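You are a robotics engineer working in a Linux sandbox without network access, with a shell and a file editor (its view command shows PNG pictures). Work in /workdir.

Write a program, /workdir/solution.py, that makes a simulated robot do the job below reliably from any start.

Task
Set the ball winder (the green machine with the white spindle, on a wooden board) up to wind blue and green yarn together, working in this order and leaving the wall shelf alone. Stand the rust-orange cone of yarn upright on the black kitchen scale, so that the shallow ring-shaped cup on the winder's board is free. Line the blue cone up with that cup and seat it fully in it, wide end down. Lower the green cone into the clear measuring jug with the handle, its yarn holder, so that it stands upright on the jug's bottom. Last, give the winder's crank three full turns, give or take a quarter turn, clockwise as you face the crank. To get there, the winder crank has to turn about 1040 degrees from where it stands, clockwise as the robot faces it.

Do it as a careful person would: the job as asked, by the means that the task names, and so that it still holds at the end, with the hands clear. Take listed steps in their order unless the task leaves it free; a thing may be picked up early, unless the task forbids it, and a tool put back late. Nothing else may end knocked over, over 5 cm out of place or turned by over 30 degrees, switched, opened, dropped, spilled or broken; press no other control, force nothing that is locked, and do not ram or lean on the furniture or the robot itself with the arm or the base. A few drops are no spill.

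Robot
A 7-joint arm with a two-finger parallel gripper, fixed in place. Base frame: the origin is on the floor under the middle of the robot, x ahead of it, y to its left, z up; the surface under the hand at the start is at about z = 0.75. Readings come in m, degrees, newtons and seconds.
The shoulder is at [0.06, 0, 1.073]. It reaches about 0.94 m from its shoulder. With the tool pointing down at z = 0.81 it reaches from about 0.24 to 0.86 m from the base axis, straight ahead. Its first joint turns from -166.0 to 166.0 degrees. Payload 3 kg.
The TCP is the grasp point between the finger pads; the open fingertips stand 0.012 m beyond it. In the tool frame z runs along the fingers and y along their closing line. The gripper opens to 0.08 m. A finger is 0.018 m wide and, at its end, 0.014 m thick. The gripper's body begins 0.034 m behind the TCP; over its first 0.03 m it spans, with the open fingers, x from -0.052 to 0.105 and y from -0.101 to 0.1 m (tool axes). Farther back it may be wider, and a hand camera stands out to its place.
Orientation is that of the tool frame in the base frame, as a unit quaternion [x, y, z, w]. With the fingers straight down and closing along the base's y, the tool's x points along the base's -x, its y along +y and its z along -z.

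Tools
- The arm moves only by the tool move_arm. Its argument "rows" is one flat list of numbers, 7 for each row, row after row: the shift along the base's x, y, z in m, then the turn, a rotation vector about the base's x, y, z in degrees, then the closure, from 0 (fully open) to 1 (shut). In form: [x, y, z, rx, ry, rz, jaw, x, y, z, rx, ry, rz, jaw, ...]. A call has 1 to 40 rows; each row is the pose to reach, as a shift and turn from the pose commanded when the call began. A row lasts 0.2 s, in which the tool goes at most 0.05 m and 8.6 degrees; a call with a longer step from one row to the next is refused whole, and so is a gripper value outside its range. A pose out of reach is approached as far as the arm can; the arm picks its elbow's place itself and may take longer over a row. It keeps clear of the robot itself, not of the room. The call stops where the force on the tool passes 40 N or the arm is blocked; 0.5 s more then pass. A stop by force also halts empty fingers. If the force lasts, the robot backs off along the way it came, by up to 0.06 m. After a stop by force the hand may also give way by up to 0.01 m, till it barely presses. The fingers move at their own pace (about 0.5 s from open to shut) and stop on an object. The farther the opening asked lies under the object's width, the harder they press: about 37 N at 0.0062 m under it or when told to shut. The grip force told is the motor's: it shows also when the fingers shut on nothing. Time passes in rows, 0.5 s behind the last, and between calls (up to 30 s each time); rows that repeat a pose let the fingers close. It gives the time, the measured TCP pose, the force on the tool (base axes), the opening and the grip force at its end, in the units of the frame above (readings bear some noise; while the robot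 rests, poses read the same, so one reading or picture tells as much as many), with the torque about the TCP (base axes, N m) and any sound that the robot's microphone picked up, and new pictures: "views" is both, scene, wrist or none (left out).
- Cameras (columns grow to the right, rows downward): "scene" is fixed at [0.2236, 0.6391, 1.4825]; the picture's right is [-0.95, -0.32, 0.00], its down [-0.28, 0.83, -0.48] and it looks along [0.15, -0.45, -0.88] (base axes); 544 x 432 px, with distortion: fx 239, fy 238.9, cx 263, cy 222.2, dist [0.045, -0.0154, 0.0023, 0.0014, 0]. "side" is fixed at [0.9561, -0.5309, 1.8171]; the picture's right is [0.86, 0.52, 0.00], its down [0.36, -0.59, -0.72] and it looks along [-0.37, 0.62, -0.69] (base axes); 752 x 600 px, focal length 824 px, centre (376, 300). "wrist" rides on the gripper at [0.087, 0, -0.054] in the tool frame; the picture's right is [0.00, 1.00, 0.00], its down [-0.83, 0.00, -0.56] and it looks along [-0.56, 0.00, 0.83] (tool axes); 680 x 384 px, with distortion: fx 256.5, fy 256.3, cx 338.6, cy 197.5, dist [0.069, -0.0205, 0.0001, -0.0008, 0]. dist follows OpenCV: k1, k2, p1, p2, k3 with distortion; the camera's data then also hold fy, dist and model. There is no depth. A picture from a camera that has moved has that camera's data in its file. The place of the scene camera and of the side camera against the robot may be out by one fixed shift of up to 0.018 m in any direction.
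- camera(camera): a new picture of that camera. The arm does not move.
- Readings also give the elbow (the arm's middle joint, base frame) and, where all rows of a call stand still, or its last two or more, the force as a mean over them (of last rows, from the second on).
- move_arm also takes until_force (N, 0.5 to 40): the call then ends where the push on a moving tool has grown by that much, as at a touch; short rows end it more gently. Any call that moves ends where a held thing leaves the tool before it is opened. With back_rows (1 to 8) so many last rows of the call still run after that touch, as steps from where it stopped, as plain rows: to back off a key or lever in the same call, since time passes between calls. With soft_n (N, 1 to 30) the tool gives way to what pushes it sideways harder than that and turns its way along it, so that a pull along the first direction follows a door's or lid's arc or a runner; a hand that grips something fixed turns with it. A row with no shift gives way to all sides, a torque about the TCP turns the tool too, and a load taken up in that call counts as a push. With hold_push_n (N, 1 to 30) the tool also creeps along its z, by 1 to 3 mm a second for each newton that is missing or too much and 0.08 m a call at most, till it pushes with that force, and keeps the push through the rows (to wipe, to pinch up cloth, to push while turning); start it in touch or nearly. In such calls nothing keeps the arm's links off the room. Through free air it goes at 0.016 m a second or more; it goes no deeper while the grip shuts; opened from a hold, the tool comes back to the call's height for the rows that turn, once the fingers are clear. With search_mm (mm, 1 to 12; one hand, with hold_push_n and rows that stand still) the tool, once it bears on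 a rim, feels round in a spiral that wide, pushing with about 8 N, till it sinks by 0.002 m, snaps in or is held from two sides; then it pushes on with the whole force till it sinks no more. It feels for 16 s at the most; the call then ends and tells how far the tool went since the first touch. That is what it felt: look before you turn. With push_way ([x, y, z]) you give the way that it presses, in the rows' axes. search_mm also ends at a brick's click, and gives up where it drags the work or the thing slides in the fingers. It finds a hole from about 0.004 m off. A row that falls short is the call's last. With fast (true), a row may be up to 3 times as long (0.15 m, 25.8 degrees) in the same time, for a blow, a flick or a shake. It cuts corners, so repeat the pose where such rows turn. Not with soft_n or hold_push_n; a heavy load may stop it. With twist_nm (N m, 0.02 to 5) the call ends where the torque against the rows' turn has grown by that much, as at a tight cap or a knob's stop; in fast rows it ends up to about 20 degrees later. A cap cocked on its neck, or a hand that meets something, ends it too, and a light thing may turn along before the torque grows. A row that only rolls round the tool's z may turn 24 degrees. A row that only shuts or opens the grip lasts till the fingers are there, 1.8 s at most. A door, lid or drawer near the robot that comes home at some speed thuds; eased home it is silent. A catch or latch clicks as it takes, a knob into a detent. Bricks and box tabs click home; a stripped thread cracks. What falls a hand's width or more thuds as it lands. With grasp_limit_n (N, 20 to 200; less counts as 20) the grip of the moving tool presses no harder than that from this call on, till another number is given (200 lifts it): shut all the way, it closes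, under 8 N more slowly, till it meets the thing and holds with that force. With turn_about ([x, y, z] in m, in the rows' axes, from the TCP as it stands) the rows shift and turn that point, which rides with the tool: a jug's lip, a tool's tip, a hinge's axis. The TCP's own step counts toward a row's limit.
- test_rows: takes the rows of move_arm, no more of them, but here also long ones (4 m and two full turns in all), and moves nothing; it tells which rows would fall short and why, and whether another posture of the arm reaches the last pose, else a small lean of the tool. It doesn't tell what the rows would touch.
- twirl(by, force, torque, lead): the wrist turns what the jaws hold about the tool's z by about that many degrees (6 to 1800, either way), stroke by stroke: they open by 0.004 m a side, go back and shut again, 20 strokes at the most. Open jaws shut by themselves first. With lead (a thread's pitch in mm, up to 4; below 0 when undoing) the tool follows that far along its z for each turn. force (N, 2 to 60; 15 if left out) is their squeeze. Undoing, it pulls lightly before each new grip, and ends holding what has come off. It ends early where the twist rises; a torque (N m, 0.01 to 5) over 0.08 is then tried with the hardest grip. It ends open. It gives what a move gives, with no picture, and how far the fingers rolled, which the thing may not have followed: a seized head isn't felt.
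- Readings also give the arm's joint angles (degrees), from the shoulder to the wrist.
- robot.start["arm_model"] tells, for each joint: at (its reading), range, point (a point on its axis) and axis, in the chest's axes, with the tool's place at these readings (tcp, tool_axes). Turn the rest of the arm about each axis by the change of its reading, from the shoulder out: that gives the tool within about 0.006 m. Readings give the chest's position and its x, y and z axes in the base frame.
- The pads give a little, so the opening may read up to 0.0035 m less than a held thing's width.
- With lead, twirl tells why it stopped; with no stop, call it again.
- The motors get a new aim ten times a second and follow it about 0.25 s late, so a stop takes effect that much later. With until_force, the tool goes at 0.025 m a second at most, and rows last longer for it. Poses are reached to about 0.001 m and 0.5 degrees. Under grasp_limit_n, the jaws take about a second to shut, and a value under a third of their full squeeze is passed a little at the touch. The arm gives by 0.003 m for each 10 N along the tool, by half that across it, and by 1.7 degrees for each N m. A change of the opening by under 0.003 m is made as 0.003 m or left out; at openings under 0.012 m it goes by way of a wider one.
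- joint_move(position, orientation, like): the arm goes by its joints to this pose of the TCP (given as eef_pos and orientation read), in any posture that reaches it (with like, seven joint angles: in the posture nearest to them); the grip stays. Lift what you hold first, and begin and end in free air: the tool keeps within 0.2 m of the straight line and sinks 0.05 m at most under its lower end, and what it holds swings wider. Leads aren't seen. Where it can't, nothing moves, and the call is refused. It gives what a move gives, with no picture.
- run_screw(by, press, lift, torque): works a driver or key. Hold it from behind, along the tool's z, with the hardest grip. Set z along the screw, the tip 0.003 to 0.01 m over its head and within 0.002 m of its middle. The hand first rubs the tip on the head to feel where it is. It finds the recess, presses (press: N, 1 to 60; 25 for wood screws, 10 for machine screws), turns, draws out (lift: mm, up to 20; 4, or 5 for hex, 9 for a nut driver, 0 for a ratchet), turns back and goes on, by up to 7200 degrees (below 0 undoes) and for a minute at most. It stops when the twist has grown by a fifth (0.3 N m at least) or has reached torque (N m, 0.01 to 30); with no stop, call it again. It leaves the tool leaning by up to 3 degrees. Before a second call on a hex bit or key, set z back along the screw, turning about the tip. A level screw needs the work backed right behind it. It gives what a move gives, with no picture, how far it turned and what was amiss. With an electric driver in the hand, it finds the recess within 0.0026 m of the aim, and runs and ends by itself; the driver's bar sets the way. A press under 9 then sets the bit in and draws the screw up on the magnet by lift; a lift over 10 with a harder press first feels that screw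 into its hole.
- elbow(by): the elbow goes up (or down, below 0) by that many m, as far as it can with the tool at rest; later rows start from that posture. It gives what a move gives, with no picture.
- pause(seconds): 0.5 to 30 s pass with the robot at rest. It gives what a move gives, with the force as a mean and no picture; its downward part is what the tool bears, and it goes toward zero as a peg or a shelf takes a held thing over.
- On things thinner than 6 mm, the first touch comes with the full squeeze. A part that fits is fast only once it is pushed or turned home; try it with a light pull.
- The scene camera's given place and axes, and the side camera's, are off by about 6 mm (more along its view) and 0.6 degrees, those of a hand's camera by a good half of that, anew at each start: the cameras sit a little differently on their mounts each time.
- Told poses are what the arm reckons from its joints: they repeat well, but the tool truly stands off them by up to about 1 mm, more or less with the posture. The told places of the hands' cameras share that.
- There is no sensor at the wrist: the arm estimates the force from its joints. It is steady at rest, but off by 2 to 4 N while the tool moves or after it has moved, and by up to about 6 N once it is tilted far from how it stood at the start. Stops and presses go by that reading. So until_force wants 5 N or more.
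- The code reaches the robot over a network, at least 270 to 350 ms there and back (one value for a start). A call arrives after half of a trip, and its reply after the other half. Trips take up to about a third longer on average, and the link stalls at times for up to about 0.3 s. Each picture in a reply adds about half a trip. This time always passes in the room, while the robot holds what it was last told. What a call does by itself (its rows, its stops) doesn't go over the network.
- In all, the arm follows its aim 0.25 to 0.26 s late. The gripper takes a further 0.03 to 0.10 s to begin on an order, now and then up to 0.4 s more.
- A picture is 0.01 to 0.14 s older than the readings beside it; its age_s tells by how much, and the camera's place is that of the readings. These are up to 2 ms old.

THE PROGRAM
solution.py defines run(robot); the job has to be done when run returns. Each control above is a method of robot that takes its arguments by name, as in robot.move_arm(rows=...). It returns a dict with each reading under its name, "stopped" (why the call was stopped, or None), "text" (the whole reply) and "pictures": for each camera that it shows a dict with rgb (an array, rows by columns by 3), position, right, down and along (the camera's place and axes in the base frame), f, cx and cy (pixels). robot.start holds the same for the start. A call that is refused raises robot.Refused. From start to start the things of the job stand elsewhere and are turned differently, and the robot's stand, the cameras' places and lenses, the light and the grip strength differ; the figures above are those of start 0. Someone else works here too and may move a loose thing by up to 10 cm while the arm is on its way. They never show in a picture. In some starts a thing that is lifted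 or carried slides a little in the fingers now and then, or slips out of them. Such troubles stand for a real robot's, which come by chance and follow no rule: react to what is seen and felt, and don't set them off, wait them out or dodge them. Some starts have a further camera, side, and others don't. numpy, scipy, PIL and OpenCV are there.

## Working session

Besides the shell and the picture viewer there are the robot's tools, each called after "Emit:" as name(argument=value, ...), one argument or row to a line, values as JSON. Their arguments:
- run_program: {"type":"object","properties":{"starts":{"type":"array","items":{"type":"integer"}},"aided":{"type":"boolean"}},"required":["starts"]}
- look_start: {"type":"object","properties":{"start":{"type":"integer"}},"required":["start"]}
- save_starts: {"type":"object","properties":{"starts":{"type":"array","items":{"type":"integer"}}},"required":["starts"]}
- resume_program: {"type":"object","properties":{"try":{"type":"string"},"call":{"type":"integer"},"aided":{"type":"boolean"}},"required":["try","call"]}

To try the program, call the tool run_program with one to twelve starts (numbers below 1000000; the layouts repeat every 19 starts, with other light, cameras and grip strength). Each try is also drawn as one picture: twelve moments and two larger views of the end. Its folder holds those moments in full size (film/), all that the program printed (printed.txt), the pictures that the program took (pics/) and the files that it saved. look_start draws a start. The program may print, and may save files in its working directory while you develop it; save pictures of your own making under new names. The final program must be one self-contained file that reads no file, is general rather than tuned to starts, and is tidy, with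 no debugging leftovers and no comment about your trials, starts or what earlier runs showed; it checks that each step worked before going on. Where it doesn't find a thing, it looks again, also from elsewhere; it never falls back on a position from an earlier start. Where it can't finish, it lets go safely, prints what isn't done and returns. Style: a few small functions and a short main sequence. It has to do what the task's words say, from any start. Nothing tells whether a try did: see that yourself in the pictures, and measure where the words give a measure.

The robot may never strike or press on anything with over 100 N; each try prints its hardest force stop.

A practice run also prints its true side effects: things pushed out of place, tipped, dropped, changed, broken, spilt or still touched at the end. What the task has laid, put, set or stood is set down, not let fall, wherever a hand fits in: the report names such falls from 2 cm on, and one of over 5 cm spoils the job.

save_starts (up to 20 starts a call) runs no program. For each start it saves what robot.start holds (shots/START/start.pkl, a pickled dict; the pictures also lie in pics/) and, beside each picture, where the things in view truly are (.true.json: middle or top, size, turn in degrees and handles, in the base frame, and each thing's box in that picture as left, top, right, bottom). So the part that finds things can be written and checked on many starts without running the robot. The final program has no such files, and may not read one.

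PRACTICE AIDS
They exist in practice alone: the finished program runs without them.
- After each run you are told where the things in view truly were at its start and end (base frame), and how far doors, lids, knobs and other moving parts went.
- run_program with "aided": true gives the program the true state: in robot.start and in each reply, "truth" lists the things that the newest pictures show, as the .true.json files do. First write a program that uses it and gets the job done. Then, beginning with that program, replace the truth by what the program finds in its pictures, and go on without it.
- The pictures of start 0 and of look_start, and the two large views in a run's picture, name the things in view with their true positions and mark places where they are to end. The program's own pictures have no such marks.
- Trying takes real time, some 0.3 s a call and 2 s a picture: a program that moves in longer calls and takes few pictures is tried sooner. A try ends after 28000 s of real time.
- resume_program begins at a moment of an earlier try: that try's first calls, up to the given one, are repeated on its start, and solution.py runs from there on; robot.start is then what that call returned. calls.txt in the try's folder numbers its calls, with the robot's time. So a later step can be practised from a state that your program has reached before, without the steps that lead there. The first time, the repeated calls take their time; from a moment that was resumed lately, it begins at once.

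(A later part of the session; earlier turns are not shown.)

Emit:
run_program(
  starts=[30011,30012,30013,30014,30015,30016,30017,30018,30019,30020],
)

```text
start 30011: the program ran to its end; ended at 436 s after 192 calls; force stops 0; side effects: none; picture: runs/054_start30011/film.png
truly, at the start (base frame, m): cone of yarn middle [0.885, -0.28, 0.825], turned -90.0 degrees; kitchen scale pan top [0.708, 0.28, 0.768], turned -90.0 degrees; cone of yarn middle [0.347, -0.055, 0.809], turned 167.0 degrees; cone cup of the ball winder top [0.885, -0.28, 0.766], turned -90.0 degrees; cone of yarn middle [0.376, 0.044, 0.809], turned 91.0 degrees; dye jug top [0.358, 0.262, 0.754], turned -99.0 degrees; winder crank middle [0.626, -0.299, 0.83], turned to 40.0 degrees (shut 0.0, open 360.0); counter key middle [0.6, -0.168, 0.807], slid to -0.0 (shut 0.0, open 0.005); number wheel middle [0.596, -0.146, 0.777], turned to -0.0 degrees (shut 0.0, open 360.0); row counter middle [0.6, -0.15, 0.775], turned -90.0 degrees; winder spindle middle [0.735, -0.28, 0.838], turned to 200.0 degrees (shut 0.0, open 360.0); stirring stick middle [0.815, -0.153, 1.235], turned -90.0 degrees
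truly, at the end (base frame, m): cone of yarn middle [0.706, 0.281, 0.827], turned -108.0 degrees; kitchen scale pan top [0.708, 0.28, 0.768], turned -90.0 degrees; cone of yarn middle [0.886, -0.281, 0.825], turned -93.0 degrees; cone cup of the ball winder top [0.885, -0.28, 0.766], turned -90.0 degrees; cone of yarn middle [0.358, 0.263, 0.813], turned -176.0 degrees; dye jug top [0.358, 0.262, 0.754], turned -99.0 degrees; winder crank middle [0.626, -0.289, 0.836], turned to 1096.8 degrees (shut 0.0, open 360.0); winder spindle middle [0.735, -0.28, 0.838], turned to 5484.2 degrees (shut 0.0, open 360.0); counter key middle [0.6, -0.168, 0.807], slid to -0.0 (shut 0.0, open 0.005); lap loom middle [0.76, -0.51, 0.767], turned -90.0 degrees; row counter middle [0.6, -0.15, 0.775], turned -90.0 degrees; number wheel middle [0.596, -0.146, 0.777], turned to -0.0 degrees (shut 0.0, open 360.0); yellow weft row middle [0.772, -0.51, 0.781], slid to 0.06 (shut 0.0, open 0.09); weaving comb middle [0.76, -0.14, 0.755], turned -90.0 degrees; stirring stick middle [0.815, -0.153, 1.235], turned -90.0 degrees; folded calico middle [0.624, -0.73, 0.755], its own corners [[0.56, -0.638, 0.753], [0.559, -0.818, 0.754], [0.565, -0.82, 0.759], [0.564, -0.64, 0.759]], 54% lying open
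truly, parts that move: winder crank turns from 0 (shut) to 360 (open) degrees: 40 at the start, 40 to 1096.8 on the way, 1096.8 at the end; counter key slides from 0 (shut) to 5 (open) mm: -0 at the start, -0 to -0 on the way, -0 at the end; number wheel turns from 0 (shut) to 360 (open) degrees: -0 at the start, -0 to -0 on the way, -0 at the end; winder spindle turns from 0 (shut) to 360 (open) degrees: 200 at the start, 200 to 5484.2 on the way, 5484.2 at the end; kitchen scale tare button slides from 0 (shut) to 2 (open) mm: -0 at the start, -0 to -0 on the way, -0 at the end; mister trigger turns from 0 (shut) to 20 (open) degrees: -0 at the start, -0 to -0 on the way, -0 at the end; button box lid turns from 0 (shut) to 100 (open) degrees: -0 at the start, -0 to -0 on the way, -0 at the end; carder feed roller turns from 0 (shut) to 360 (open) degrees: 0 at the start, 0 to 0 on the way, 0 at the end
done: rust cone onto the scale
the blue cone slipped out of the fingers
done: blue cone into the cup
done: green cone into the jug
done: three turns of the crank

start 30012: the program ran to its end; ended at 419 s after 183 calls; force stops 0; side effects: none; picture: runs/054_start30012/film.png
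truly, at the start (base frame, m): cone of yarn middle [0.428, -0.824, 0.825], turned -135.0 degrees; kitchen scale pan top [0.699, -0.303, 0.768], turned -135.0 degrees; cone of yarn middle [0.068, -0.543, 0.809], turned 131.0 degrees; cone cup of the ball winder top [0.428, -0.824, 0.766], turned -135.0 degrees; cone of yarn middle [0.316, -0.332, 0.809], turned -98.0 degrees; dye jug top [0.47, -0.156, 0.754], turned 2.0 degrees; winder crank middle [0.231, -0.654, 0.83], turned to 40.0 degrees (shut 0.0, open 360.0); counter key middle [0.305, -0.543, 0.807], slid to -0.0 (shut 0.0, open 0.005); number wheel middle [0.318, -0.525, 0.777], turned to -0.0 degrees (shut 0.0, open 360.0); row counter middle [0.318, -0.53, 0.775], turned -135.0 degrees; winder spindle middle [0.322, -0.718, 0.838], turned to 200.0 degrees (shut 0.0, open 360.0); stirring stick middle [0.468, -0.684, 1.235], turned -135.0 degrees
truly, at the end (base frame, m): cone of yarn middle [0.698, -0.305, 0.827], turned -156.0 degrees; kitchen scale pan top [0.699, -0.303, 0.768], turned -135.0 degrees; cone of yarn middle [0.427, -0.823, 0.825], turned -126.0 degrees; cone cup of the ball winder top [0.428, -0.824, 0.766], turned -135.0 degrees; cone of yarn middle [0.47, -0.157, 0.813], turned -153.0 degrees; dye jug top [0.47, -0.156, 0.754], turned 3.0 degrees; winder crank middle [0.238, -0.648, 0.836], turned to 1099.4 degrees (shut 0.0, open 360.0); winder spindle middle [0.322, -0.718, 0.838], turned to 5497.2 degrees (shut 0.0, open 360.0); counter key middle [0.305, -0.543, 0.807], slid to -0.0 (shut 0.0, open 0.005); lap loom middle [0.177, -0.898, 0.767], turned -135.0 degrees; row counter middle [0.318, -0.53, 0.775], turned -135.0 degrees; yellow weft row middle [0.186, -0.907, 0.781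], slid to 0.06 (shut 0.0, open 0.09); number wheel middle [0.318, -0.525, 0.777], turned to -0.0 degrees (shut 0.0, open 360.0); weaving comb middle [0.438, -0.636, 0.755], turned -135.0 degrees; stirring stick middle [0.468, -0.684, 1.235], turned -135.0 degrees; folded calico middle [-0.075, -0.958, 0.755], its own corners [[-0.055, -0.848, 0.753], [-0.183, -0.974, 0.754], [-0.18, -0.98, 0.759], [-0.054, -0.851, 0.759]], 54% lying open
truly, parts that move: winder crank turns from 0 (shut) to 360 (open) degrees: 40 at the start, 40 to 1099.4 on the way, 1099.4 at the end; counter key slides from 0 (shut) to 5 (open) mm: -0 at the start, -0 to -0 on the way, -0 at the end; number wheel turns from 0 (shut) to 360 (open) degrees: -0 at the start, -0 to -0 on the way, -0 at the end; winder spindle turns from 0 (shut) to 360 (open) degrees: 200 at the start, 200 to 5497.2 on the way, 5497.2 at the end; kitchen scale tare button slides from 0 (shut) to 2 (open) mm: -0 at the start, -0 to -0 on the way, -0 at the end; carder feed roller turns from 0 (shut) to 360 (open) degrees: 0 at the start, 0 to 0 on the way, 0 at the end; yellow weft row slides from 0 (shut) to 90 (open) mm: 60 at the start, 60 to 60 on the way, 60 at the end; mister trigger turns from 0 (shut) to 20 (open) degrees: -0 at the start, -0 to -0 on the way, -0 at the end
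done: rust cone onto the scale
done: blue cone into the cup
the green cone slipped out of the fingers
done: green cone into the jug
done: three turns of the crank

start 30013: the program ran to its end; ended at 427 s after 194 calls; force stops 0; side effects: none; picture: runs/054_start30013/film.png
truly, at the start (base frame, m): cone of yarn middle [0.835, -0.28, 0.825], turned -90.0 degrees; kitchen scale pan top [0.658, 0.28, 0.768], turned -90.0 degrees; cone of yarn middle [0.449, -0.189, 0.809], turned 25.0 degrees; cone cup of the ball winder top [0.835, -0.28, 0.766], turned -90.0 degrees; cone of yarn middle [0.359, -0.037, 0.809], turned -95.0 degrees; dye jug top [0.332, 0.213, 0.754], turned -90.0 degrees; winder crank middle [0.576, -0.299, 0.83], turned to 40.0 degrees (shut 0.0, open 360.0); measuring jug middle [0.332, 0.198, 0.822], turned -90.0 degrees; kitchen scale tare button middle [0.554, 0.225, 0.769], slid to -0.0 (shut 0.0, open 0.002); sponge middle [0.32, 0.39, 0.766]; index card middle [0.565, 0.07, 0.75], turned -90.0 degrees; kitchen scale middle [0.64, 0.28, 0.759], turned -90.0 degrees; ink pad middle [0.71, 0.08, 0.758], turned -90.0 degrees; wire drum brush middle [0.41, 0.555, 0.761], turned -90.0 degrees; lock of wool middle [0.34, 0.53, 0.76], turned -90.0 degrees
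truly, at the end (base frame, m): cone of yarn middle [0.657, 0.276, 0.827], turned -49.0 degrees; kitchen scale pan top [0.658, 0.28, 0.768], turned -90.0 degrees; cone of yarn middle [0.835, -0.281, 0.825], turned 61.0 degrees; cone cup of the ball winder top [0.835, -0.28, 0.766], turned -90.0 degrees; cone of yarn middle [0.334, 0.214, 0.813], turned 171.0 degrees; dye jug top [0.332, 0.213, 0.754], turned -89.0 degrees; winder crank middle [0.576, -0.289, 0.836], turned to 1098.1 degrees (shut 0.0, open 360.0); winder spindle middle [0.685, -0.28, 0.838], turned to 5490.6 degrees (shut 0.0, open 360.0); counter key middle [0.55, -0.168, 0.807], slid to -0.0 (shut 0.0, open 0.005); lap loom middle [0.71, -0.51, 0.767], turned -90.0 degrees; row counter middle [0.55, -0.15, 0.775], turned -90.0 degrees; number wheel middle [0.546, -0.146, 0.777], turned to -0.0 degrees (shut 0.0, open 360.0); yellow weft row middle [0.722, -0.51, 0.781], slid to 0.06 (shut 0.0, open 0.09); weaving comb middle [0.71, -0.14, 0.755], turned -90.0 degrees; stirring stick middle [0.765, -0.153, 1.235], turned -90.0 degrees; rubber stamp middle [0.77, -0.04, 0.789], turned -90.0 degrees
truly, parts that move: winder crank turns from 0 (shut) to 360 (open) degrees: 40 at the start, 40 to 1098.1 on the way, 1098.1 at the end; kitchen scale tare button slides from 0 (shut) to 2 (open) mm: -0 at the start, -0 to -0 on the way, -0 at the end; counter key slides from 0 (shut) to 5 (open) mm: -0 at the start, -0 to -0 on the way, -0 at the end; number wheel turns from 0 (shut) to 360 (open) degrees: -0 at the start, -0 to -0 on the way, -0 at the end; mister trigger turns from 0 (shut) to 20 (open) degrees: -0 at the start, -0 to -0 on the way, -0 at the end; winder spindle turns from 0 (shut) to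 360 (open) degrees: 200 at the start, 200 to 5490.6 on the way, 5490.6 at the end; button box lid turns from 0 (shut) to 100 (open) degrees: -0 at the start, -0 to -0 on the way, -0 at the end; yellow weft row slides from 0 (shut) to 90 (open) mm: 60 at the start, 60 to 60 on the way, 60 at the end
done: rust cone onto the scale
done: blue cone into the cup
the green cone slipped out of the fingers
done: green cone into the jug
done: three turns of the crank

start 30014: the program ran to its end; ended at 466 s after 214 calls; force stops 0; side effects: none; picture: runs/054_start30014/film.png
truly, at the start (base frame, m): cone of yarn middle [0.885, -0.33, 0.825], turned -90.0 degrees; kitchen scale pan top [0.708, 0.23, 0.768], turned -90.0 degrees; cone of yarn middle [0.386, -0.231, 0.809], turned 76.0 degrees; cone cup of the ball winder top [0.885, -0.33, 0.766], turned -90.0 degrees; cone of yarn middle [0.468, -0.004, 0.809], turned -42.0 degrees; dye jug top [0.42, 0.136, 0.754], turned 169.0 degrees; winder crank middle [0.626, -0.349, 0.83], turned to 40.0 degrees (shut 0.0, open 360.0); measuring jug middle [0.406, 0.139, 0.822], turned 169.0 degrees; counter key middle [0.6, -0.218, 0.807], slid to -0.0 (shut 0.0, open 0.005); number wheel middle [0.596, -0.196, 0.777], turned to -0.0 degrees (shut 0.0, open 360.0); row counter middle [0.6, -0.2, 0.775], turned -90.0 degrees; index card middle [0.615, 0.02, 0.75], turned -90.0 degrees
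truly, at the end (base frame, m): cone of yarn middle [0.708, 0.233, 0.827], turned -111.0 degrees; kitchen scale pan top [0.708, 0.23, 0.768], turned -90.0 degrees; cone of yarn middle [0.886, -0.33, 0.825], turned 177.0 degrees; cone cup of the ball winder top [0.885, -0.33, 0.766], turned -90.0 degrees; cone of yarn middle [0.419, 0.138, 0.813], turned -173.0 degrees; dye jug top [0.42, 0.136, 0.754], turned 169.0 degrees; winder crank middle [0.626, -0.337, 0.836], turned to 1093.9 degrees (shut 0.0, open 360.0); winder spindle middle [0.735, -0.33, 0.838], turned to 5469.4 degrees (shut 0.0, open 360.0); counter key middle [0.6, -0.218, 0.807], slid to -0.0 (shut 0.0, open 0.005); lap loom middle [0.76, -0.56, 0.767], turned -90.0 degrees; row counter middle [0.6, -0.2, 0.775], turned -90.0 degrees; number wheel middle [0.596, -0.196, 0.777], turned to -0.0 degrees (shut 0.0, open 360.0); yellow weft row middle [0.772, -0.56, 0.781], slid to 0.06 (shut 0.0, open 0.09); weaving comb middle [0.76, -0.19, 0.755], turned -90.0 degrees; stirring stick middle [0.815, -0.203, 1.235], turned -90.0 degrees; rubber stamp middle [0.82, -0.09, 0.789], turned -90.0 degrees
truly, parts that move: winder crank turns from 0 (shut) to 360 (open) degrees: 40 at the start, 40 to 1093.9 on the way, 1093.9 at the end; counter key slides from 0 (shut) to 5 (open) mm: -0 at the start, -0 to -0 on the way, -0 at the end; number wheel turns from 0 (shut) to 360 (open) degrees: -0 at the start, -0 to -0 on the way, -0 at the end; kitchen scale tare button slides from 0 (shut) to 2 (open) mm: -0 at the start, -0 to -0 on the way, -0 at the end; winder spindle turns from 0 (shut) to 360 (open) degrees: 200 at the start, 200 to 5469.4 on the way, 5469.4 at the end; carder feed roller turns from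 0 (shut) to 360 (open) degrees: 0 at the start, 0 to 0 on the way, 0 at the end; carder drum crank turns from 0 (shut) to 360 (open) degrees: 0 at the start, 0 to 0 on the way, 0 at the end; yellow weft row slides from 0 (shut) to 90 (open) mm: 60 at the start, 60 to 60 on the way, 60 at the end
done: rust cone onto the scale
done: blue cone into the cup
the green cone slipped out of the fingers
the green cone slipped out of the fingers
done: green cone into the jug
done: three turns of the crank

start 30015: the program ran to its end; ended at 395 s after 176 calls; force stops 0; side effects: none; picture: runs/054_start30015/film.png
truly, at the start (base frame, m): cone of yarn middle [0.357, -0.824, 0.825], turned -135.0 degrees; kitchen scale pan top [0.628, -0.303, 0.768], turned -135.0 degrees; cone of yarn middle [0.063, -0.48, 0.809], turned 119.0 degrees; cone cup of the ball winder top [0.357, -0.824, 0.766], turned -135.0 degrees; cone of yarn middle [0.214, -0.266, 0.809], turned -163.0 degrees; dye jug top [0.362, -0.083, 0.754], turned -137.0 degrees; winder crank middle [0.161, -0.654, 0.83], turned to 40.0 degrees (shut 0.0, open 360.0); counter key middle [0.235, -0.543, 0.807], slid to -0.0 (shut 0.0, open 0.005); number wheel middle [0.248, -0.524, 0.777], turned to -0.0 degrees (shut 0.0, open 360.0); row counter middle [0.248, -0.53, 0.775], turned -135.0 degrees; stirring stick middle [0.398, -0.684, 1.235], turned -135.0 degrees; winder spindle middle [0.251, -0.718, 0.838], turned to 200.0 degrees (shut 0.0, open 360.0); weaving comb middle [0.368, -0.636, 0.755], turned -135.0 degrees
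truly, at the end (base frame, m): cone of yarn middle [0.628, -0.302, 0.827], turned -103.0 degrees; kitchen scale pan top [0.628, -0.303, 0.768], turned -135.0 degrees; cone of yarn middle [0.355, -0.822, 0.825], turned 169.0 degrees; cone cup of the ball winder top [0.357, -0.824, 0.766], turned -135.0 degrees; cone of yarn middle [0.363, -0.083, 0.813], turned -120.0 degrees; dye jug top [0.362, -0.083, 0.754], turned -137.0 degrees; winder crank middle [0.168, -0.647, 0.836], turned to 1096.8 degrees (shut 0.0, open 360.0); winder spindle middle [0.251, -0.718, 0.838], turned to 5483.9 degrees (shut 0.0, open 360.0); counter key middle [0.235, -0.543, 0.807], slid to -0.0 (shut 0.0, open 0.005); lap loom middle [0.106, -0.898, 0.767], turned -135.0 degrees; row counter middle [0.248, -0.53, 0.775], turned -135.0 degrees; number wheel middle [0.248, -0.524, 0.777], turned to -0.0 degrees (shut 0.0, open 360.0); yellow weft row middle [0.115, -0.907, 0.781], slid to 0.06 (shut 0.0, open 0.09); weaving comb middle [0.368, -0.636, 0.755], turned -135.0 degrees; stirring stick middle [0.398, -0.684, 1.235], turned -135.0 degrees; folded calico middle [-0.145, -0.958, 0.755], its own corners [[-0.125, -0.848, 0.753], [-0.254, -0.974, 0.754], [-0.251, -0.98, 0.759], [-0.125, -0.851, 0.759]], 54% lying open
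truly, parts that move: winder crank turns from 0 (shut) to 360 (open) degrees: 40 at the start, 40 to 1096.8 on the way, 1096.8 at the end; counter key slides from 0 (shut) to 5 (open) mm: -0 at the start, -0 to -0 on the way, -0 at the end; number wheel turns from 0 (shut) to 360 (open) degrees: -0 at the start, -0 to -0 on the way, -0 at the end; winder spindle turns from 0 (shut) to 360 (open) degrees: 200 at the start, 200 to 5483.9 on the way, 5483.9 at the end; kitchen scale tare button slides from 0 (shut) to 2 (open) mm: -0 at the start, -0 to -0 on the way, -0 at the end; carder feed roller turns from 0 (shut) to 360 (open) degrees: 0 at the start, 0 to 0 on the way, 0 at the end; yellow weft row slides from 0 (shut) to 90 (open) mm: 60 at the start, 60 to 60 on the way, 60 at the end; mister trigger turns from 0 (shut) to 20 (open) degrees: -0 at the start, -0 to -0 on the way, -0 at the end
done: rust cone onto the scale
done: blue cone into the cup
done: green cone into the jug
done: three turns of the crank

start 30016: the program ran to its end; ended at 417 s after 181 calls; force stops 0; side effects: none; picture: runs/054_start30016/film.png
truly, at the start (base frame, m): cone of yarn middle [0.859, 0.393, 0.825], turned -45.0 degrees; kitchen scale pan top [0.338, 0.663, 0.768], turned -45.0 degrees; cone of yarn middle [0.645, 0.128, 0.809], turned 31.0 degrees; cone cup of the ball winder top [0.859, 0.393, 0.766], turned -45.0 degrees; cone of yarn middle [0.369, 0.265, 0.809], turned -146.0 degrees; dye jug top [0.187, 0.39, 0.754], turned -8.0 degrees; winder crank middle [0.689, 0.196, 0.83], turned to 40.0 degrees (shut 0.0, open 360.0); measuring jug middle [0.201, 0.388, 0.822], turned -8.0 degrees; index card middle [0.421, 0.449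, 0.75], turned -45.0 degrees; counter key middle [0.578, 0.27, 0.807], slid to -0.0 (shut 0.0, open 0.005); kitchen scale tare button middle [0.303, 0.551, 0.769], slid to -0.0 (shut 0.0, open 0.002); number wheel middle [0.56, 0.283, 0.777], turned to -0.0 degrees (shut 0.0, open 360.0); row counter middle [0.566, 0.283, 0.775], turned -45.0 degrees; stirring stick middle [0.719, 0.433, 1.235], turned -45.0 degrees; ink pad middle [0.516, 0.559, 0.758], turned -45.0 degrees
truly, at the end (base frame, m): cone of yarn middle [0.339, 0.662, 0.827], turned -64.0 degrees; kitchen scale pan top [0.338, 0.663, 0.768], turned -45.0 degrees; cone of yarn middle [0.86, 0.395, 0.825], turned -160.0 degrees; cone cup of the ball winder top [0.859, 0.393, 0.766], turned -45.0 degrees; cone of yarn middle [0.186, 0.392, 0.813], turned -145.0 degrees; dye jug top [0.186, 0.391, 0.754], turned -8.0 degrees; winder crank middle [0.681, 0.204, 0.836], turned to 1094.8 degrees (shut 0.0, open 360.0); winder spindle middle [0.753, 0.287, 0.838], turned to 5473.9 degrees (shut 0.0, open 360.0); counter key middle [0.578, 0.27, 0.807], slid to -0.0 (shut 0.0, open 0.005); lap loom middle [0.933, 0.142, 0.767], turned -45.0 degrees; row counter middle [0.566, 0.283, 0.775], turned -45.0 degrees; number wheel middle [0.56, 0.283, 0.777], turned to -0.0 degrees (shut 0.0, open 360.0); yellow weft row middle [0.942, 0.151, 0.781], slid to 0.06 (shut 0.0, open 0.09); weaving comb middle [0.672, 0.403, 0.755], turned -45.0 degrees; stirring stick middle [0.719, 0.433, 1.235], turned -45.0 degrees; rubber stamp middle [0.643, 0.516, 0.789], turned -45.0 degrees
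truly, parts that move: winder crank turns from 0 (shut) to 360 (open) degrees: 40 at the start, 40 to 1094.8 on the way, 1094.8 at the end; counter key slides from 0 (shut) to 5 (open) mm: -0 at the start, -0 to -0 on the way, -0 at the end; kitchen scale tare button slides from 0 (shut) to 2 (open) mm: -0 at the start, -0 to -0 on the way, -0 at the end; number wheel turns from 0 (shut) to 360 (open) degrees: -0 at the start, -0 to -0 on the way, -0 at the end; mister trigger turns from 0 (shut) to 20 (open) degrees: -0 at the start, -0 to -0 on the way, -0 at the end; winder spindle turns from 0 (shut) to 360 (open) degrees: 200 at the start, 200 to 5473.9 on the way, 5473.9 at the end; yellow weft row slides from 0 (shut) to 90 (open) mm: 60 at the start, 60 to 60 on the way, 60 at the end; carder feed roller turns from 0 (shut) to 360 (open) degrees: 0 at the start, 0 to 0 on the way, 0 at the end
done: rust cone onto the scale
done: blue cone into the cup
done: green cone into the jug
done: three turns of the crank

start 30017: the program ran to its end; ended at 502 s after 217 calls; force stops 0; side effects: none; picture: runs/054_start30017/film.png
truly, at the start (base frame, m): cone of yarn middle [0.835, -0.38, 0.825], turned -90.0 degrees; kitchen scale pan top [0.658, 0.18, 0.768], turned -90.0 degrees; cone of yarn middle [0.345, -0.429, 0.809], turned 161.0 degrees; cone cup of the ball winder top [0.835, -0.38, 0.766], turned -90.0 degrees; cone of yarn middle [0.436, -0.309, 0.809], turned 141.0 degrees; dye jug top [0.325, 0.127, 0.754], turned 11.0 degrees; winder crank middle [0.576, -0.399, 0.83], turned to 40.0 degrees (shut 0.0, open 360.0); counter key middle [0.55, -0.268, 0.807], slid to -0.0 (shut 0.0, open 0.005); number wheel middle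 [0.546, -0.246, 0.777], turned to -0.0 degrees (shut 0.0, open 360.0); row counter middle [0.55, -0.25, 0.775], turned -90.0 degrees; measuring jug middle [0.339, 0.13, 0.822], turned 11.0 degrees; index card middle [0.565, -0.03, 0.75], turned -90.0 degrees; kitchen scale tare button middle [0.554, 0.125, 0.769], slid to -0.0 (shut 0.0, open 0.002); stirring stick middle [0.765, -0.253, 1.235], turned -90.0 degrees
truly, at the end (base frame, m): cone of yarn middle [0.657, 0.178, 0.827], turned -67.0 degrees; kitchen scale pan top [0.658, 0.18, 0.768], turned -90.0 degrees; cone of yarn middle [0.832, -0.379, 0.825], turned -130.0 degrees; cone cup of the ball winder top [0.835, -0.38, 0.766], turned -90.0 degrees; cone of yarn middle [0.324, 0.126, 0.813], turned 166.0 degrees; dye jug top [0.325, 0.127, 0.754], turned 11.0 degrees; winder crank middle [0.576, -0.389, 0.836], turned to 1098.5 degrees (shut 0.0, open 360.0); winder spindle middle [0.685, -0.38, 0.838], turned to 5492.5 degrees (shut 0.0, open 360.0); counter key middle [0.55, -0.268, 0.807], slid to -0.0 (shut 0.0, open 0.005); lap loom middle [0.71, -0.61, 0.767], turned -90.0 degrees; row counter middle [0.55, -0.25, 0.775], turned -90.0 degrees; number wheel middle [0.546, -0.246, 0.777], turned to -0.0 degrees (shut 0.0, open 360.0); yellow weft row middle [0.722, -0.61, 0.781], slid to 0.06 (shut 0.0, open 0.09); weaving comb middle [0.71, -0.24, 0.755], turned -90.0 degrees; stirring stick middle [0.765, -0.253, 1.235], turned -90.0 degrees; folded calico middle [0.574, -0.83, 0.755], its own corners [[0.51, -0.738, 0.753], [0.509, -0.918, 0.754], [0.515, -0.92, 0.759], [0.514, -0.74, 0.759]], 54% lying open
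truly, parts that move: winder crank turns from 0 (shut) to 360 (open) degrees: 40 at the start, 40 to 1098.5 on the way, 1098.5 at the end; counter key slides from 0 (shut) to 5 (open) mm: -0 at the start, -0 to -0 on the way, -0 at the end; number wheel turns from 0 (shut) to 360 (open) degrees: -0 at the start, -0 to -0 on the way, -0 at the end; kitchen scale tare button slides from 0 (shut) to 2 (open) mm: -0 at the start, -0 to -0 on the way, -0 at the end; mister trigger turns from 0 (shut) to 20 (open) degrees: -0 at the start, -0 to -0 on the way, -0 at the end; winder spindle turns from 0 (shut) to 360 (open) degrees: 200 at the start, 200 to 5492.5 on the way, 5492.5 at the end; button box lid turns from 0 (shut) to 100 (open) degrees: -0 at the start, -0 to -0 on the way, -0 at the end; yellow weft row slides from 0 (shut) to 90 (open) mm: 60 at the start, 60 to 60 on the way, 60 at the end
done: rust cone onto the scale
the blue cone slipped out of the fingers
the blue cone slipped out of the fingers
done: blue cone into the cup
done: green cone into the jug
done: three turns of the crank

start 30018: the program ran to its end; ended at 627 s after 258 calls; force stops 0; side effects: none; picture: runs/054_start30018/film.png
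truly, at the start (base frame, m): cone of yarn middle [0.717, 0.605, 0.825], turned -45.0 degrees; kitchen scale pan top [0.196, 0.875, 0.768], turned -45.0 degrees; cone of yarn middle [0.218, 0.39, 0.809], turned 8.0 degrees; cone cup of the ball winder top [0.717, 0.605, 0.766], turned -45.0 degrees; cone of yarn middle [0.292, 0.518, 0.809], turned -88.0 degrees; dye jug top [0.089, 0.539, 0.754], turned 34.0 degrees; winder crank middle [0.548, 0.408, 0.83], turned to 40.0 degrees (shut 0.0, open 360.0); counter key middle [0.437, 0.482, 0.807], slid to -0.0 (shut 0.0, open 0.005); number wheel middle [0.418, 0.495, 0.777], turned to -0.0 degrees (shut 0.0, open 360.0); row counter middle [0.424, 0.495, 0.775], turned -45.0 degrees; winder spindle middle [0.611, 0.499, 0.838], turned to 200.0 degrees (shut 0.0, open 360.0)
truly, at the end (base frame, m): cone of yarn middle [0.197, 0.877, 0.827], turned -32.0 degrees; kitchen scale pan top [0.196, 0.875, 0.768], turned -45.0 degrees; cone of yarn middle [0.72, 0.605, 0.825], turned -147.0 degrees; cone cup of the ball winder top [0.717, 0.605, 0.766], turned -45.0 degrees; cone of yarn middle [0.087, 0.538, 0.813], turned 26.0 degrees; dye jug top [0.089, 0.539, 0.754], turned 34.0 degrees; winder crank middle [0.539, 0.417, 0.837], turned to 1091.8 degrees (shut 0.0, open 360.0); winder spindle middle [0.611, 0.499, 0.838], turned to 5459.1 degrees (shut 0.0, open 360.0); counter key middle [0.437, 0.482, 0.807], slid to -0.0 (shut 0.0, open 0.005); lap loom middle [0.792, 0.354, 0.767], turned -45.0 degrees; row counter middle [0.424, 0.495, 0.775], turned -45.0 degrees; yellow weft row middle [0.801, 0.363, 0.781], slid to 0.06 (shut 0.0, open 0.09); number wheel middle [0.418, 0.495, 0.777], turned to -0.0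 degrees (shut 0.0, open 360.0); weaving comb middle [0.53, 0.615, 0.755], turned -45.0 degrees; stirring stick middle [0.578, 0.645, 1.235], turned -45.0 degrees; folded calico middle [0.852, 0.102, 0.755], its own corners [[0.741, 0.122, 0.753], [0.868, -0.006, 0.754], [0.874, -0.003, 0.759], [0.745, 0.123, 0.759]], 54% lying open
truly, parts that move: winder crank turns from 0 (shut) to 360 (open) degrees: 40 at the start, 33 to 1091.8 on the way, 1091.8 at the end; counter key slides from 0 (shut) to 5 (open) mm: -0 at the start, -0 to -0 on the way, -0 at the end; number wheel turns from 0 (shut) to 360 (open) degrees: -0 at the start, -0 to -0 on the way, -0 at the end; winder spindle turns from 0 (shut) to 360 (open) degrees: 200 at the start, 164.9 to 5459.1 on the way, 5459.1 at the end; kitchen scale tare button slides from 0 (shut) to 2 (open) mm: -0 at the start, -0 to -0 on the way, -0 at the end; yellow weft row slides from 0 (shut) to 90 (open) mm: 60 at the start, 60 to 60 on the way, 60 at the end; carder feed roller turns from 0 (shut) to 360 (open) degrees: 0 at the start, 0 to 0 on the way, 0 at the end
the rust cone needs a new grip
the rust cone had fallen over
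the rust cone had fallen over
the rust cone slipped out of the fingers
the rust cone slipped out of the fingers
done: rust cone onto the scale
done: blue cone into the cup
done: green cone into the jug
done: three turns of the crank

start 30019: the program ran to its end; ended at 505 s after 187 calls; force stops 0; side effects: rust cone tipped; cone of yarn was let fall 4 cm into its place; picture: runs/054_start30019/film.png
truly, at the start (base frame, m): cone of yarn middle [0.788, 0.463, 0.825], turned -45.0 degrees; kitchen scale pan top [0.267, 0.734, 0.768], turned -45.0 degrees; cone of yarn middle [0.542, 0.245, 0.809], turned 74.0 degrees; cone cup of the ball winder top [0.788, 0.463, 0.766], turned -45.0 degrees; cone of yarn middle [0.401, 0.391, 0.809], turned -154.0 degrees; dye jug top [0.224, 0.356, 0.754], turned -145.0 degrees; winder crank middle [0.618, 0.267, 0.83], turned to 40.0 degrees (shut 0.0, open 360.0); measuring jug middle [0.212, 0.347, 0.822], turned -145.0 degrees; counter key middle [0.508, 0.341, 0.807], slid to -0.0 (shut 0.0, open 0.005); number wheel middle [0.489, 0.354, 0.777], turned to -0.0 degrees (shut 0.0, open 360.0); row counter middle [0.495, 0.354, 0.775], turned -45.0 degrees
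truly, at the end (base frame, m): cone of yarn middle [0.667, 0.585, 0.779], turned 66.0 degrees; kitchen scale pan top [0.267, 0.734, 0.768], turned -45.0 degrees; cone of yarn middle [0.542, 0.245, 0.809], turned 74.0 degrees; cone cup of the ball winder top [0.788, 0.463, 0.766], turned -45.0 degrees; cone of yarn middle [0.401, 0.391, 0.809], turned -154.0 degrees; dye jug top [0.224, 0.356, 0.754], turned -145.0 degrees; winder crank middle [0.618, 0.267, 0.83], turned to 40.0 degrees (shut 0.0, open 360.0); winder spindle middle [0.682, 0.357, 0.838], turned to 200.0 degrees (shut 0.0, open 360.0); counter key middle [0.508, 0.341, 0.807], slid to -0.0 (shut 0.0, open 0.005); number wheel middle [0.489, 0.354, 0.777], turned to -0.0 degrees (shut 0.0, open 360.0); row counter middle [0.495, 0.354, 0.775], turned -45.0 degrees; weaving comb middle [0.612, 0.469, 0.755], turned -33.0 degrees; rubber stamp middle [0.567, 0.591, 0.789], turned -36.0 degrees; index card middle [0.35, 0.52, 0.75], turned -45.0 degrees; measuring jug middle [0.212, 0.347, 0.822], turned -145.0 degrees; lap loom middle [0.863, 0.212, 0.767], turned -45.0 degrees
truly, parts that move: winder crank turns from 0 (shut) to 360 (open) degrees: 40 at the start, 40 to 40 on the way, 40 at the end; counter key slides from 0 (shut) to 5 (open) mm: -0 at the start, -0 to -0 on the way, -0 at the end; number wheel turns from 0 (shut) to 360 (open) degrees: -0 at the start, -0 to -0 on the way, -0 at the end; kitchen scale tare button slides from 0 (shut) to 2 (open) mm: -0 at the start, -0 to -0 on the way, -0 at the end; winder spindle turns from 0 (shut) to 360 (open) degrees: 200 at the start, 200 to 200 on the way, 200 at the end; mister trigger turns from 0 (shut) to 20 (open) degrees: -0 at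 the start, -0 to -0 on the way, -0 at the end; carder feed roller turns from 0 (shut) to 360 (open) degrees: 0 at the start, 0 to 0 on the way, 0 at the end; carder drum crank turns from 0 (shut) to 360 (open) degrees: 0 at the start, 0 to 0 on the way, 0 at the end
the rust cone slipped out of the fingers
the rust cone had fallen over
stopped, the rust cone would not stand in its place; not done: rust cone onto the scale; blue cone into the cup; green cone into the jug; three turns of the crank

start 30020: the program ran to its end; ended at 393 s after 176 calls; force stops 0; side effects: none; picture: runs/054_start30020/film.png
truly, at the start (base frame, m): cone of yarn middle [0.859, 0.393, 0.825], turned -45.0 degrees; kitchen scale pan top [0.338, 0.663, 0.768], turned -45.0 degrees; cone of yarn middle [0.441, 0.088, 0.809], turned -84.0 degrees; cone cup of the ball winder top [0.859, 0.393, 0.766], turned -45.0 degrees; cone of yarn middle [0.314, 0.161, 0.809], turned 14.0 degrees; dye jug top [0.211, 0.442, 0.754], turned 119.0 degrees; winder crank middle [0.689, 0.196, 0.83], turned to 40.0 degrees (shut 0.0, open 360.0); measuring jug middle [0.204, 0.455, 0.822], turned 119.0 degrees; kitchen scale tare button middle [0.303, 0.551, 0.769], slid to -0.0 (shut 0.0, open 0.002); kitchen scale middle [0.325, 0.651, 0.759], turned -45.0 degrees; index card middle [0.421, 0.449, 0.75], turned -45.0 degrees; sponge middle [0.021, 0.502, 0.766]; ink pad middle [0.516, 0.559, 0.758], turned -45.0 degrees; wire drum brush middle [-0.032, 0.682, 0.761], turned -45.0 degrees; lock of wool middle [-0.064, 0.615, 0.76], turned -45.0 degrees; hanging batten middle [0.017, 0.725, 0.756], turned -45.0 degrees
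truly, at the end (base frame, m): cone of yarn middle [0.34, 0.663, 0.827], turned -64.0 degrees; kitchen scale pan top [0.338, 0.663, 0.768], turned -45.0 degrees; cone of yarn middle [0.858, 0.393, 0.825], turned 19.0 degrees; cone cup of the ball winder top [0.859, 0.393, 0.766], turned -45.0 degrees; cone of yarn middle [0.211, 0.44, 0.813], turned -18.0 degrees; dye jug top [0.211, 0.441, 0.754], turned 119.0 degrees; winder crank middle [0.682, 0.203, 0.836], turned to 1097.2 degrees (shut 0.0, open 360.0); winder spindle middle [0.753, 0.287, 0.838], turned to 5485.9 degrees (shut 0.0, open 360.0); counter key middle [0.578, 0.27, 0.807], slid to -0.0 (shut 0.0, open 0.005); lap loom middle [0.933, 0.142, 0.767], turned -45.0 degrees; row counter middle [0.566, 0.283, 0.775], turned -45.0 degrees; number wheel middle [0.56, 0.283, 0.777], turned to -0.0 degrees (shut 0.0, open 360.0); yellow weft row middle [0.942, 0.151, 0.781], slid to 0.06 (shut 0.0, open 0.09); weaving comb middle [0.672, 0.403, 0.755], turned -45.0 degrees; stirring stick middle [0.719, 0.433, 1.235], turned -45.0 degrees; rubber stamp middle [0.643, 0.516, 0.789], turned -45.0 degrees
truly, parts that move: winder crank turns from 0 (shut) to 360 (open) degrees: 40 at the start, 40 to 1097.2 on the way, 1097.2 at the end; kitchen scale tare button slides from 0 (shut) to 2 (open) mm: -0 at the start, -0 to -0 on the way, -0 at the end; counter key slides from 0 (shut) to 5 (open) mm: -0 at the start, -0 to -0 on the way, -0 at the end; mister trigger turns from 0 (shut) to 20 (open) degrees: -0 at the start, -0 to -0 on the way, -0 at the end; number wheel turns from 0 (shut) to 360 (open) degrees: -0 at the start, -0 to -0 on the way, -0 at the end; winder spindle turns from 0 (shut) to 360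 (open) degrees: 200 at the start, 200 to 5485.9 on the way, 5485.9 at the end; carder feed roller turns from 0 (shut) to 360 (open) degrees: 0 at the start, 0 to 0 on the way, 0 at the end; yellow weft row slides from 0 (shut) to 90 (open) mm: 60 at the start, 60 to 60 on the way, 60 at the end
done: rust cone onto the scale
done: blue cone into the cup
done: green cone into the jug
done: three turns of the crank
```

```bash
cd /workdir && md5sum solution.py && ls runs/054_start30019 runs/054_start30019/film && ls runs/054_start30019/pics | wc -l && cut -c1-200 runs/054_start30019/calls.txt | sed -n 1,110p
```

```text
364bc322f77d837aad5b99a5c1a0a8f0  solution.py
runs/054_start30019:
calls.txt
film
film.png
pics
printed.txt
solution.py

runs/054_start30019/film:
00_0s.png
01_24s.png
02_58s.png
03_82s.png
04_113s.png
05_141s.png
06_177s.png
07_212s.png
08_273s.png
09_339s.png
10_407s.png
11_505s.png
136
1 2.9 s joint_move
2 3.2 s camera
3 5.3 s joint_move
4 5.7 s camera
5 7.8 s joint_move
6 8.1 s camera
7 10.2 s joint_move
8 10.6 s camera
9 12.8 s joint_move
10 13.2 s camera
11 17.6 s joint_move
12 20.7 s joint_move
13 21.0 s camera
14 23.7 s joint_move
15 24.1 s camera
16 26.1 s joint_move
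17 26.5 s camera
18 41.9 s joint_move
19 45.1 s move_arm
20 45.5 s camera
21 50.7 s move_arm
22 51.0 s camera
23 53.8 s move_arm
24 54.2 s camera
25 58.1 s move_arm
26 59.9 s joint_move
27 63.3 s move_arm
28 63.7 s camera
29 67.6 s move_arm
30 68.0 s camera
31 70.0 s move_arm
32 75.8 s move_arm
33 79.3 s move_arm
34 82.1 s joint_move
35 85.3 s move_arm
36 87.4 s move_arm
37 87.7 s camera
38 90.9 s move_arm
39 93.7 s joint_move
40 96.9 s move_arm
41 97.2 s camera
42 99.9 s move_arm
43 100.3 s camera
44 104.0 s move_arm
45 104.4 s camera
46 112.9 s move_arm
47 114.7 s joint_move
48 117.8 s move_arm
49 123.6 s move_arm
50 125.5 s move_arm
51 131.5 s move_arm
52 135.0 s move_arm
53 137.4 s joint_move
54 140.6 s joint_move
55 142.8 s move_arm
56 144.8 s move_arm
57 145.2 s camera
58 148.1 s move_arm
59 151.2 s joint_move
60 153.9 s move_arm
61 154.2 s camera
62 157.3 s move_arm
63 160.4 s joint_move
64 162.7 s move_arm
65 163.1 s camera
66 166.6 s move_arm
67 167.0 s camera
68 177.3 s move_arm
69 177.6 s camera
70 180.5 s move_arm
71 183.6 s joint_move
72 186.7 s move_arm
73 187.1 s camera
74 190.1 s move_arm
75 190.5 s camera
76 194.5 s move_arm
77 198.2 s joint_move
78 200.7 s move_arm
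79 201.0 s camera
80 211.6 s move_arm
81 212.0 s camera
82 216.5 s move_arm
83 216.8 s camera
84 219.9 s move_arm
85 220.2 s camera
86 224.2 s move_arm
87 226.8 s joint_move
88 229.2 s joint_move
89 231.7 s move_arm
90 232.1 s camera
91 242.6 s move_arm
92 242.9 s camera
93 247.4 s move_arm
94 247.8 s camera
95 250.8 s move_arm
96 251.1 s camera
97 255.1 s move_arm
98 257.6 s joint_move
99 260.1 s joint_move
100 262.5 s move_arm
101 262.9 s camera
102 273.1 s move_arm
103 273.4 s camera
104 278.7 s move_arm
105 279.1 s camera
106 282.9 s move_arm
107 283.3 s camera
108 288.0 s move_arm
109 290.5 s joint_move
110 293.1 s joint_move
```

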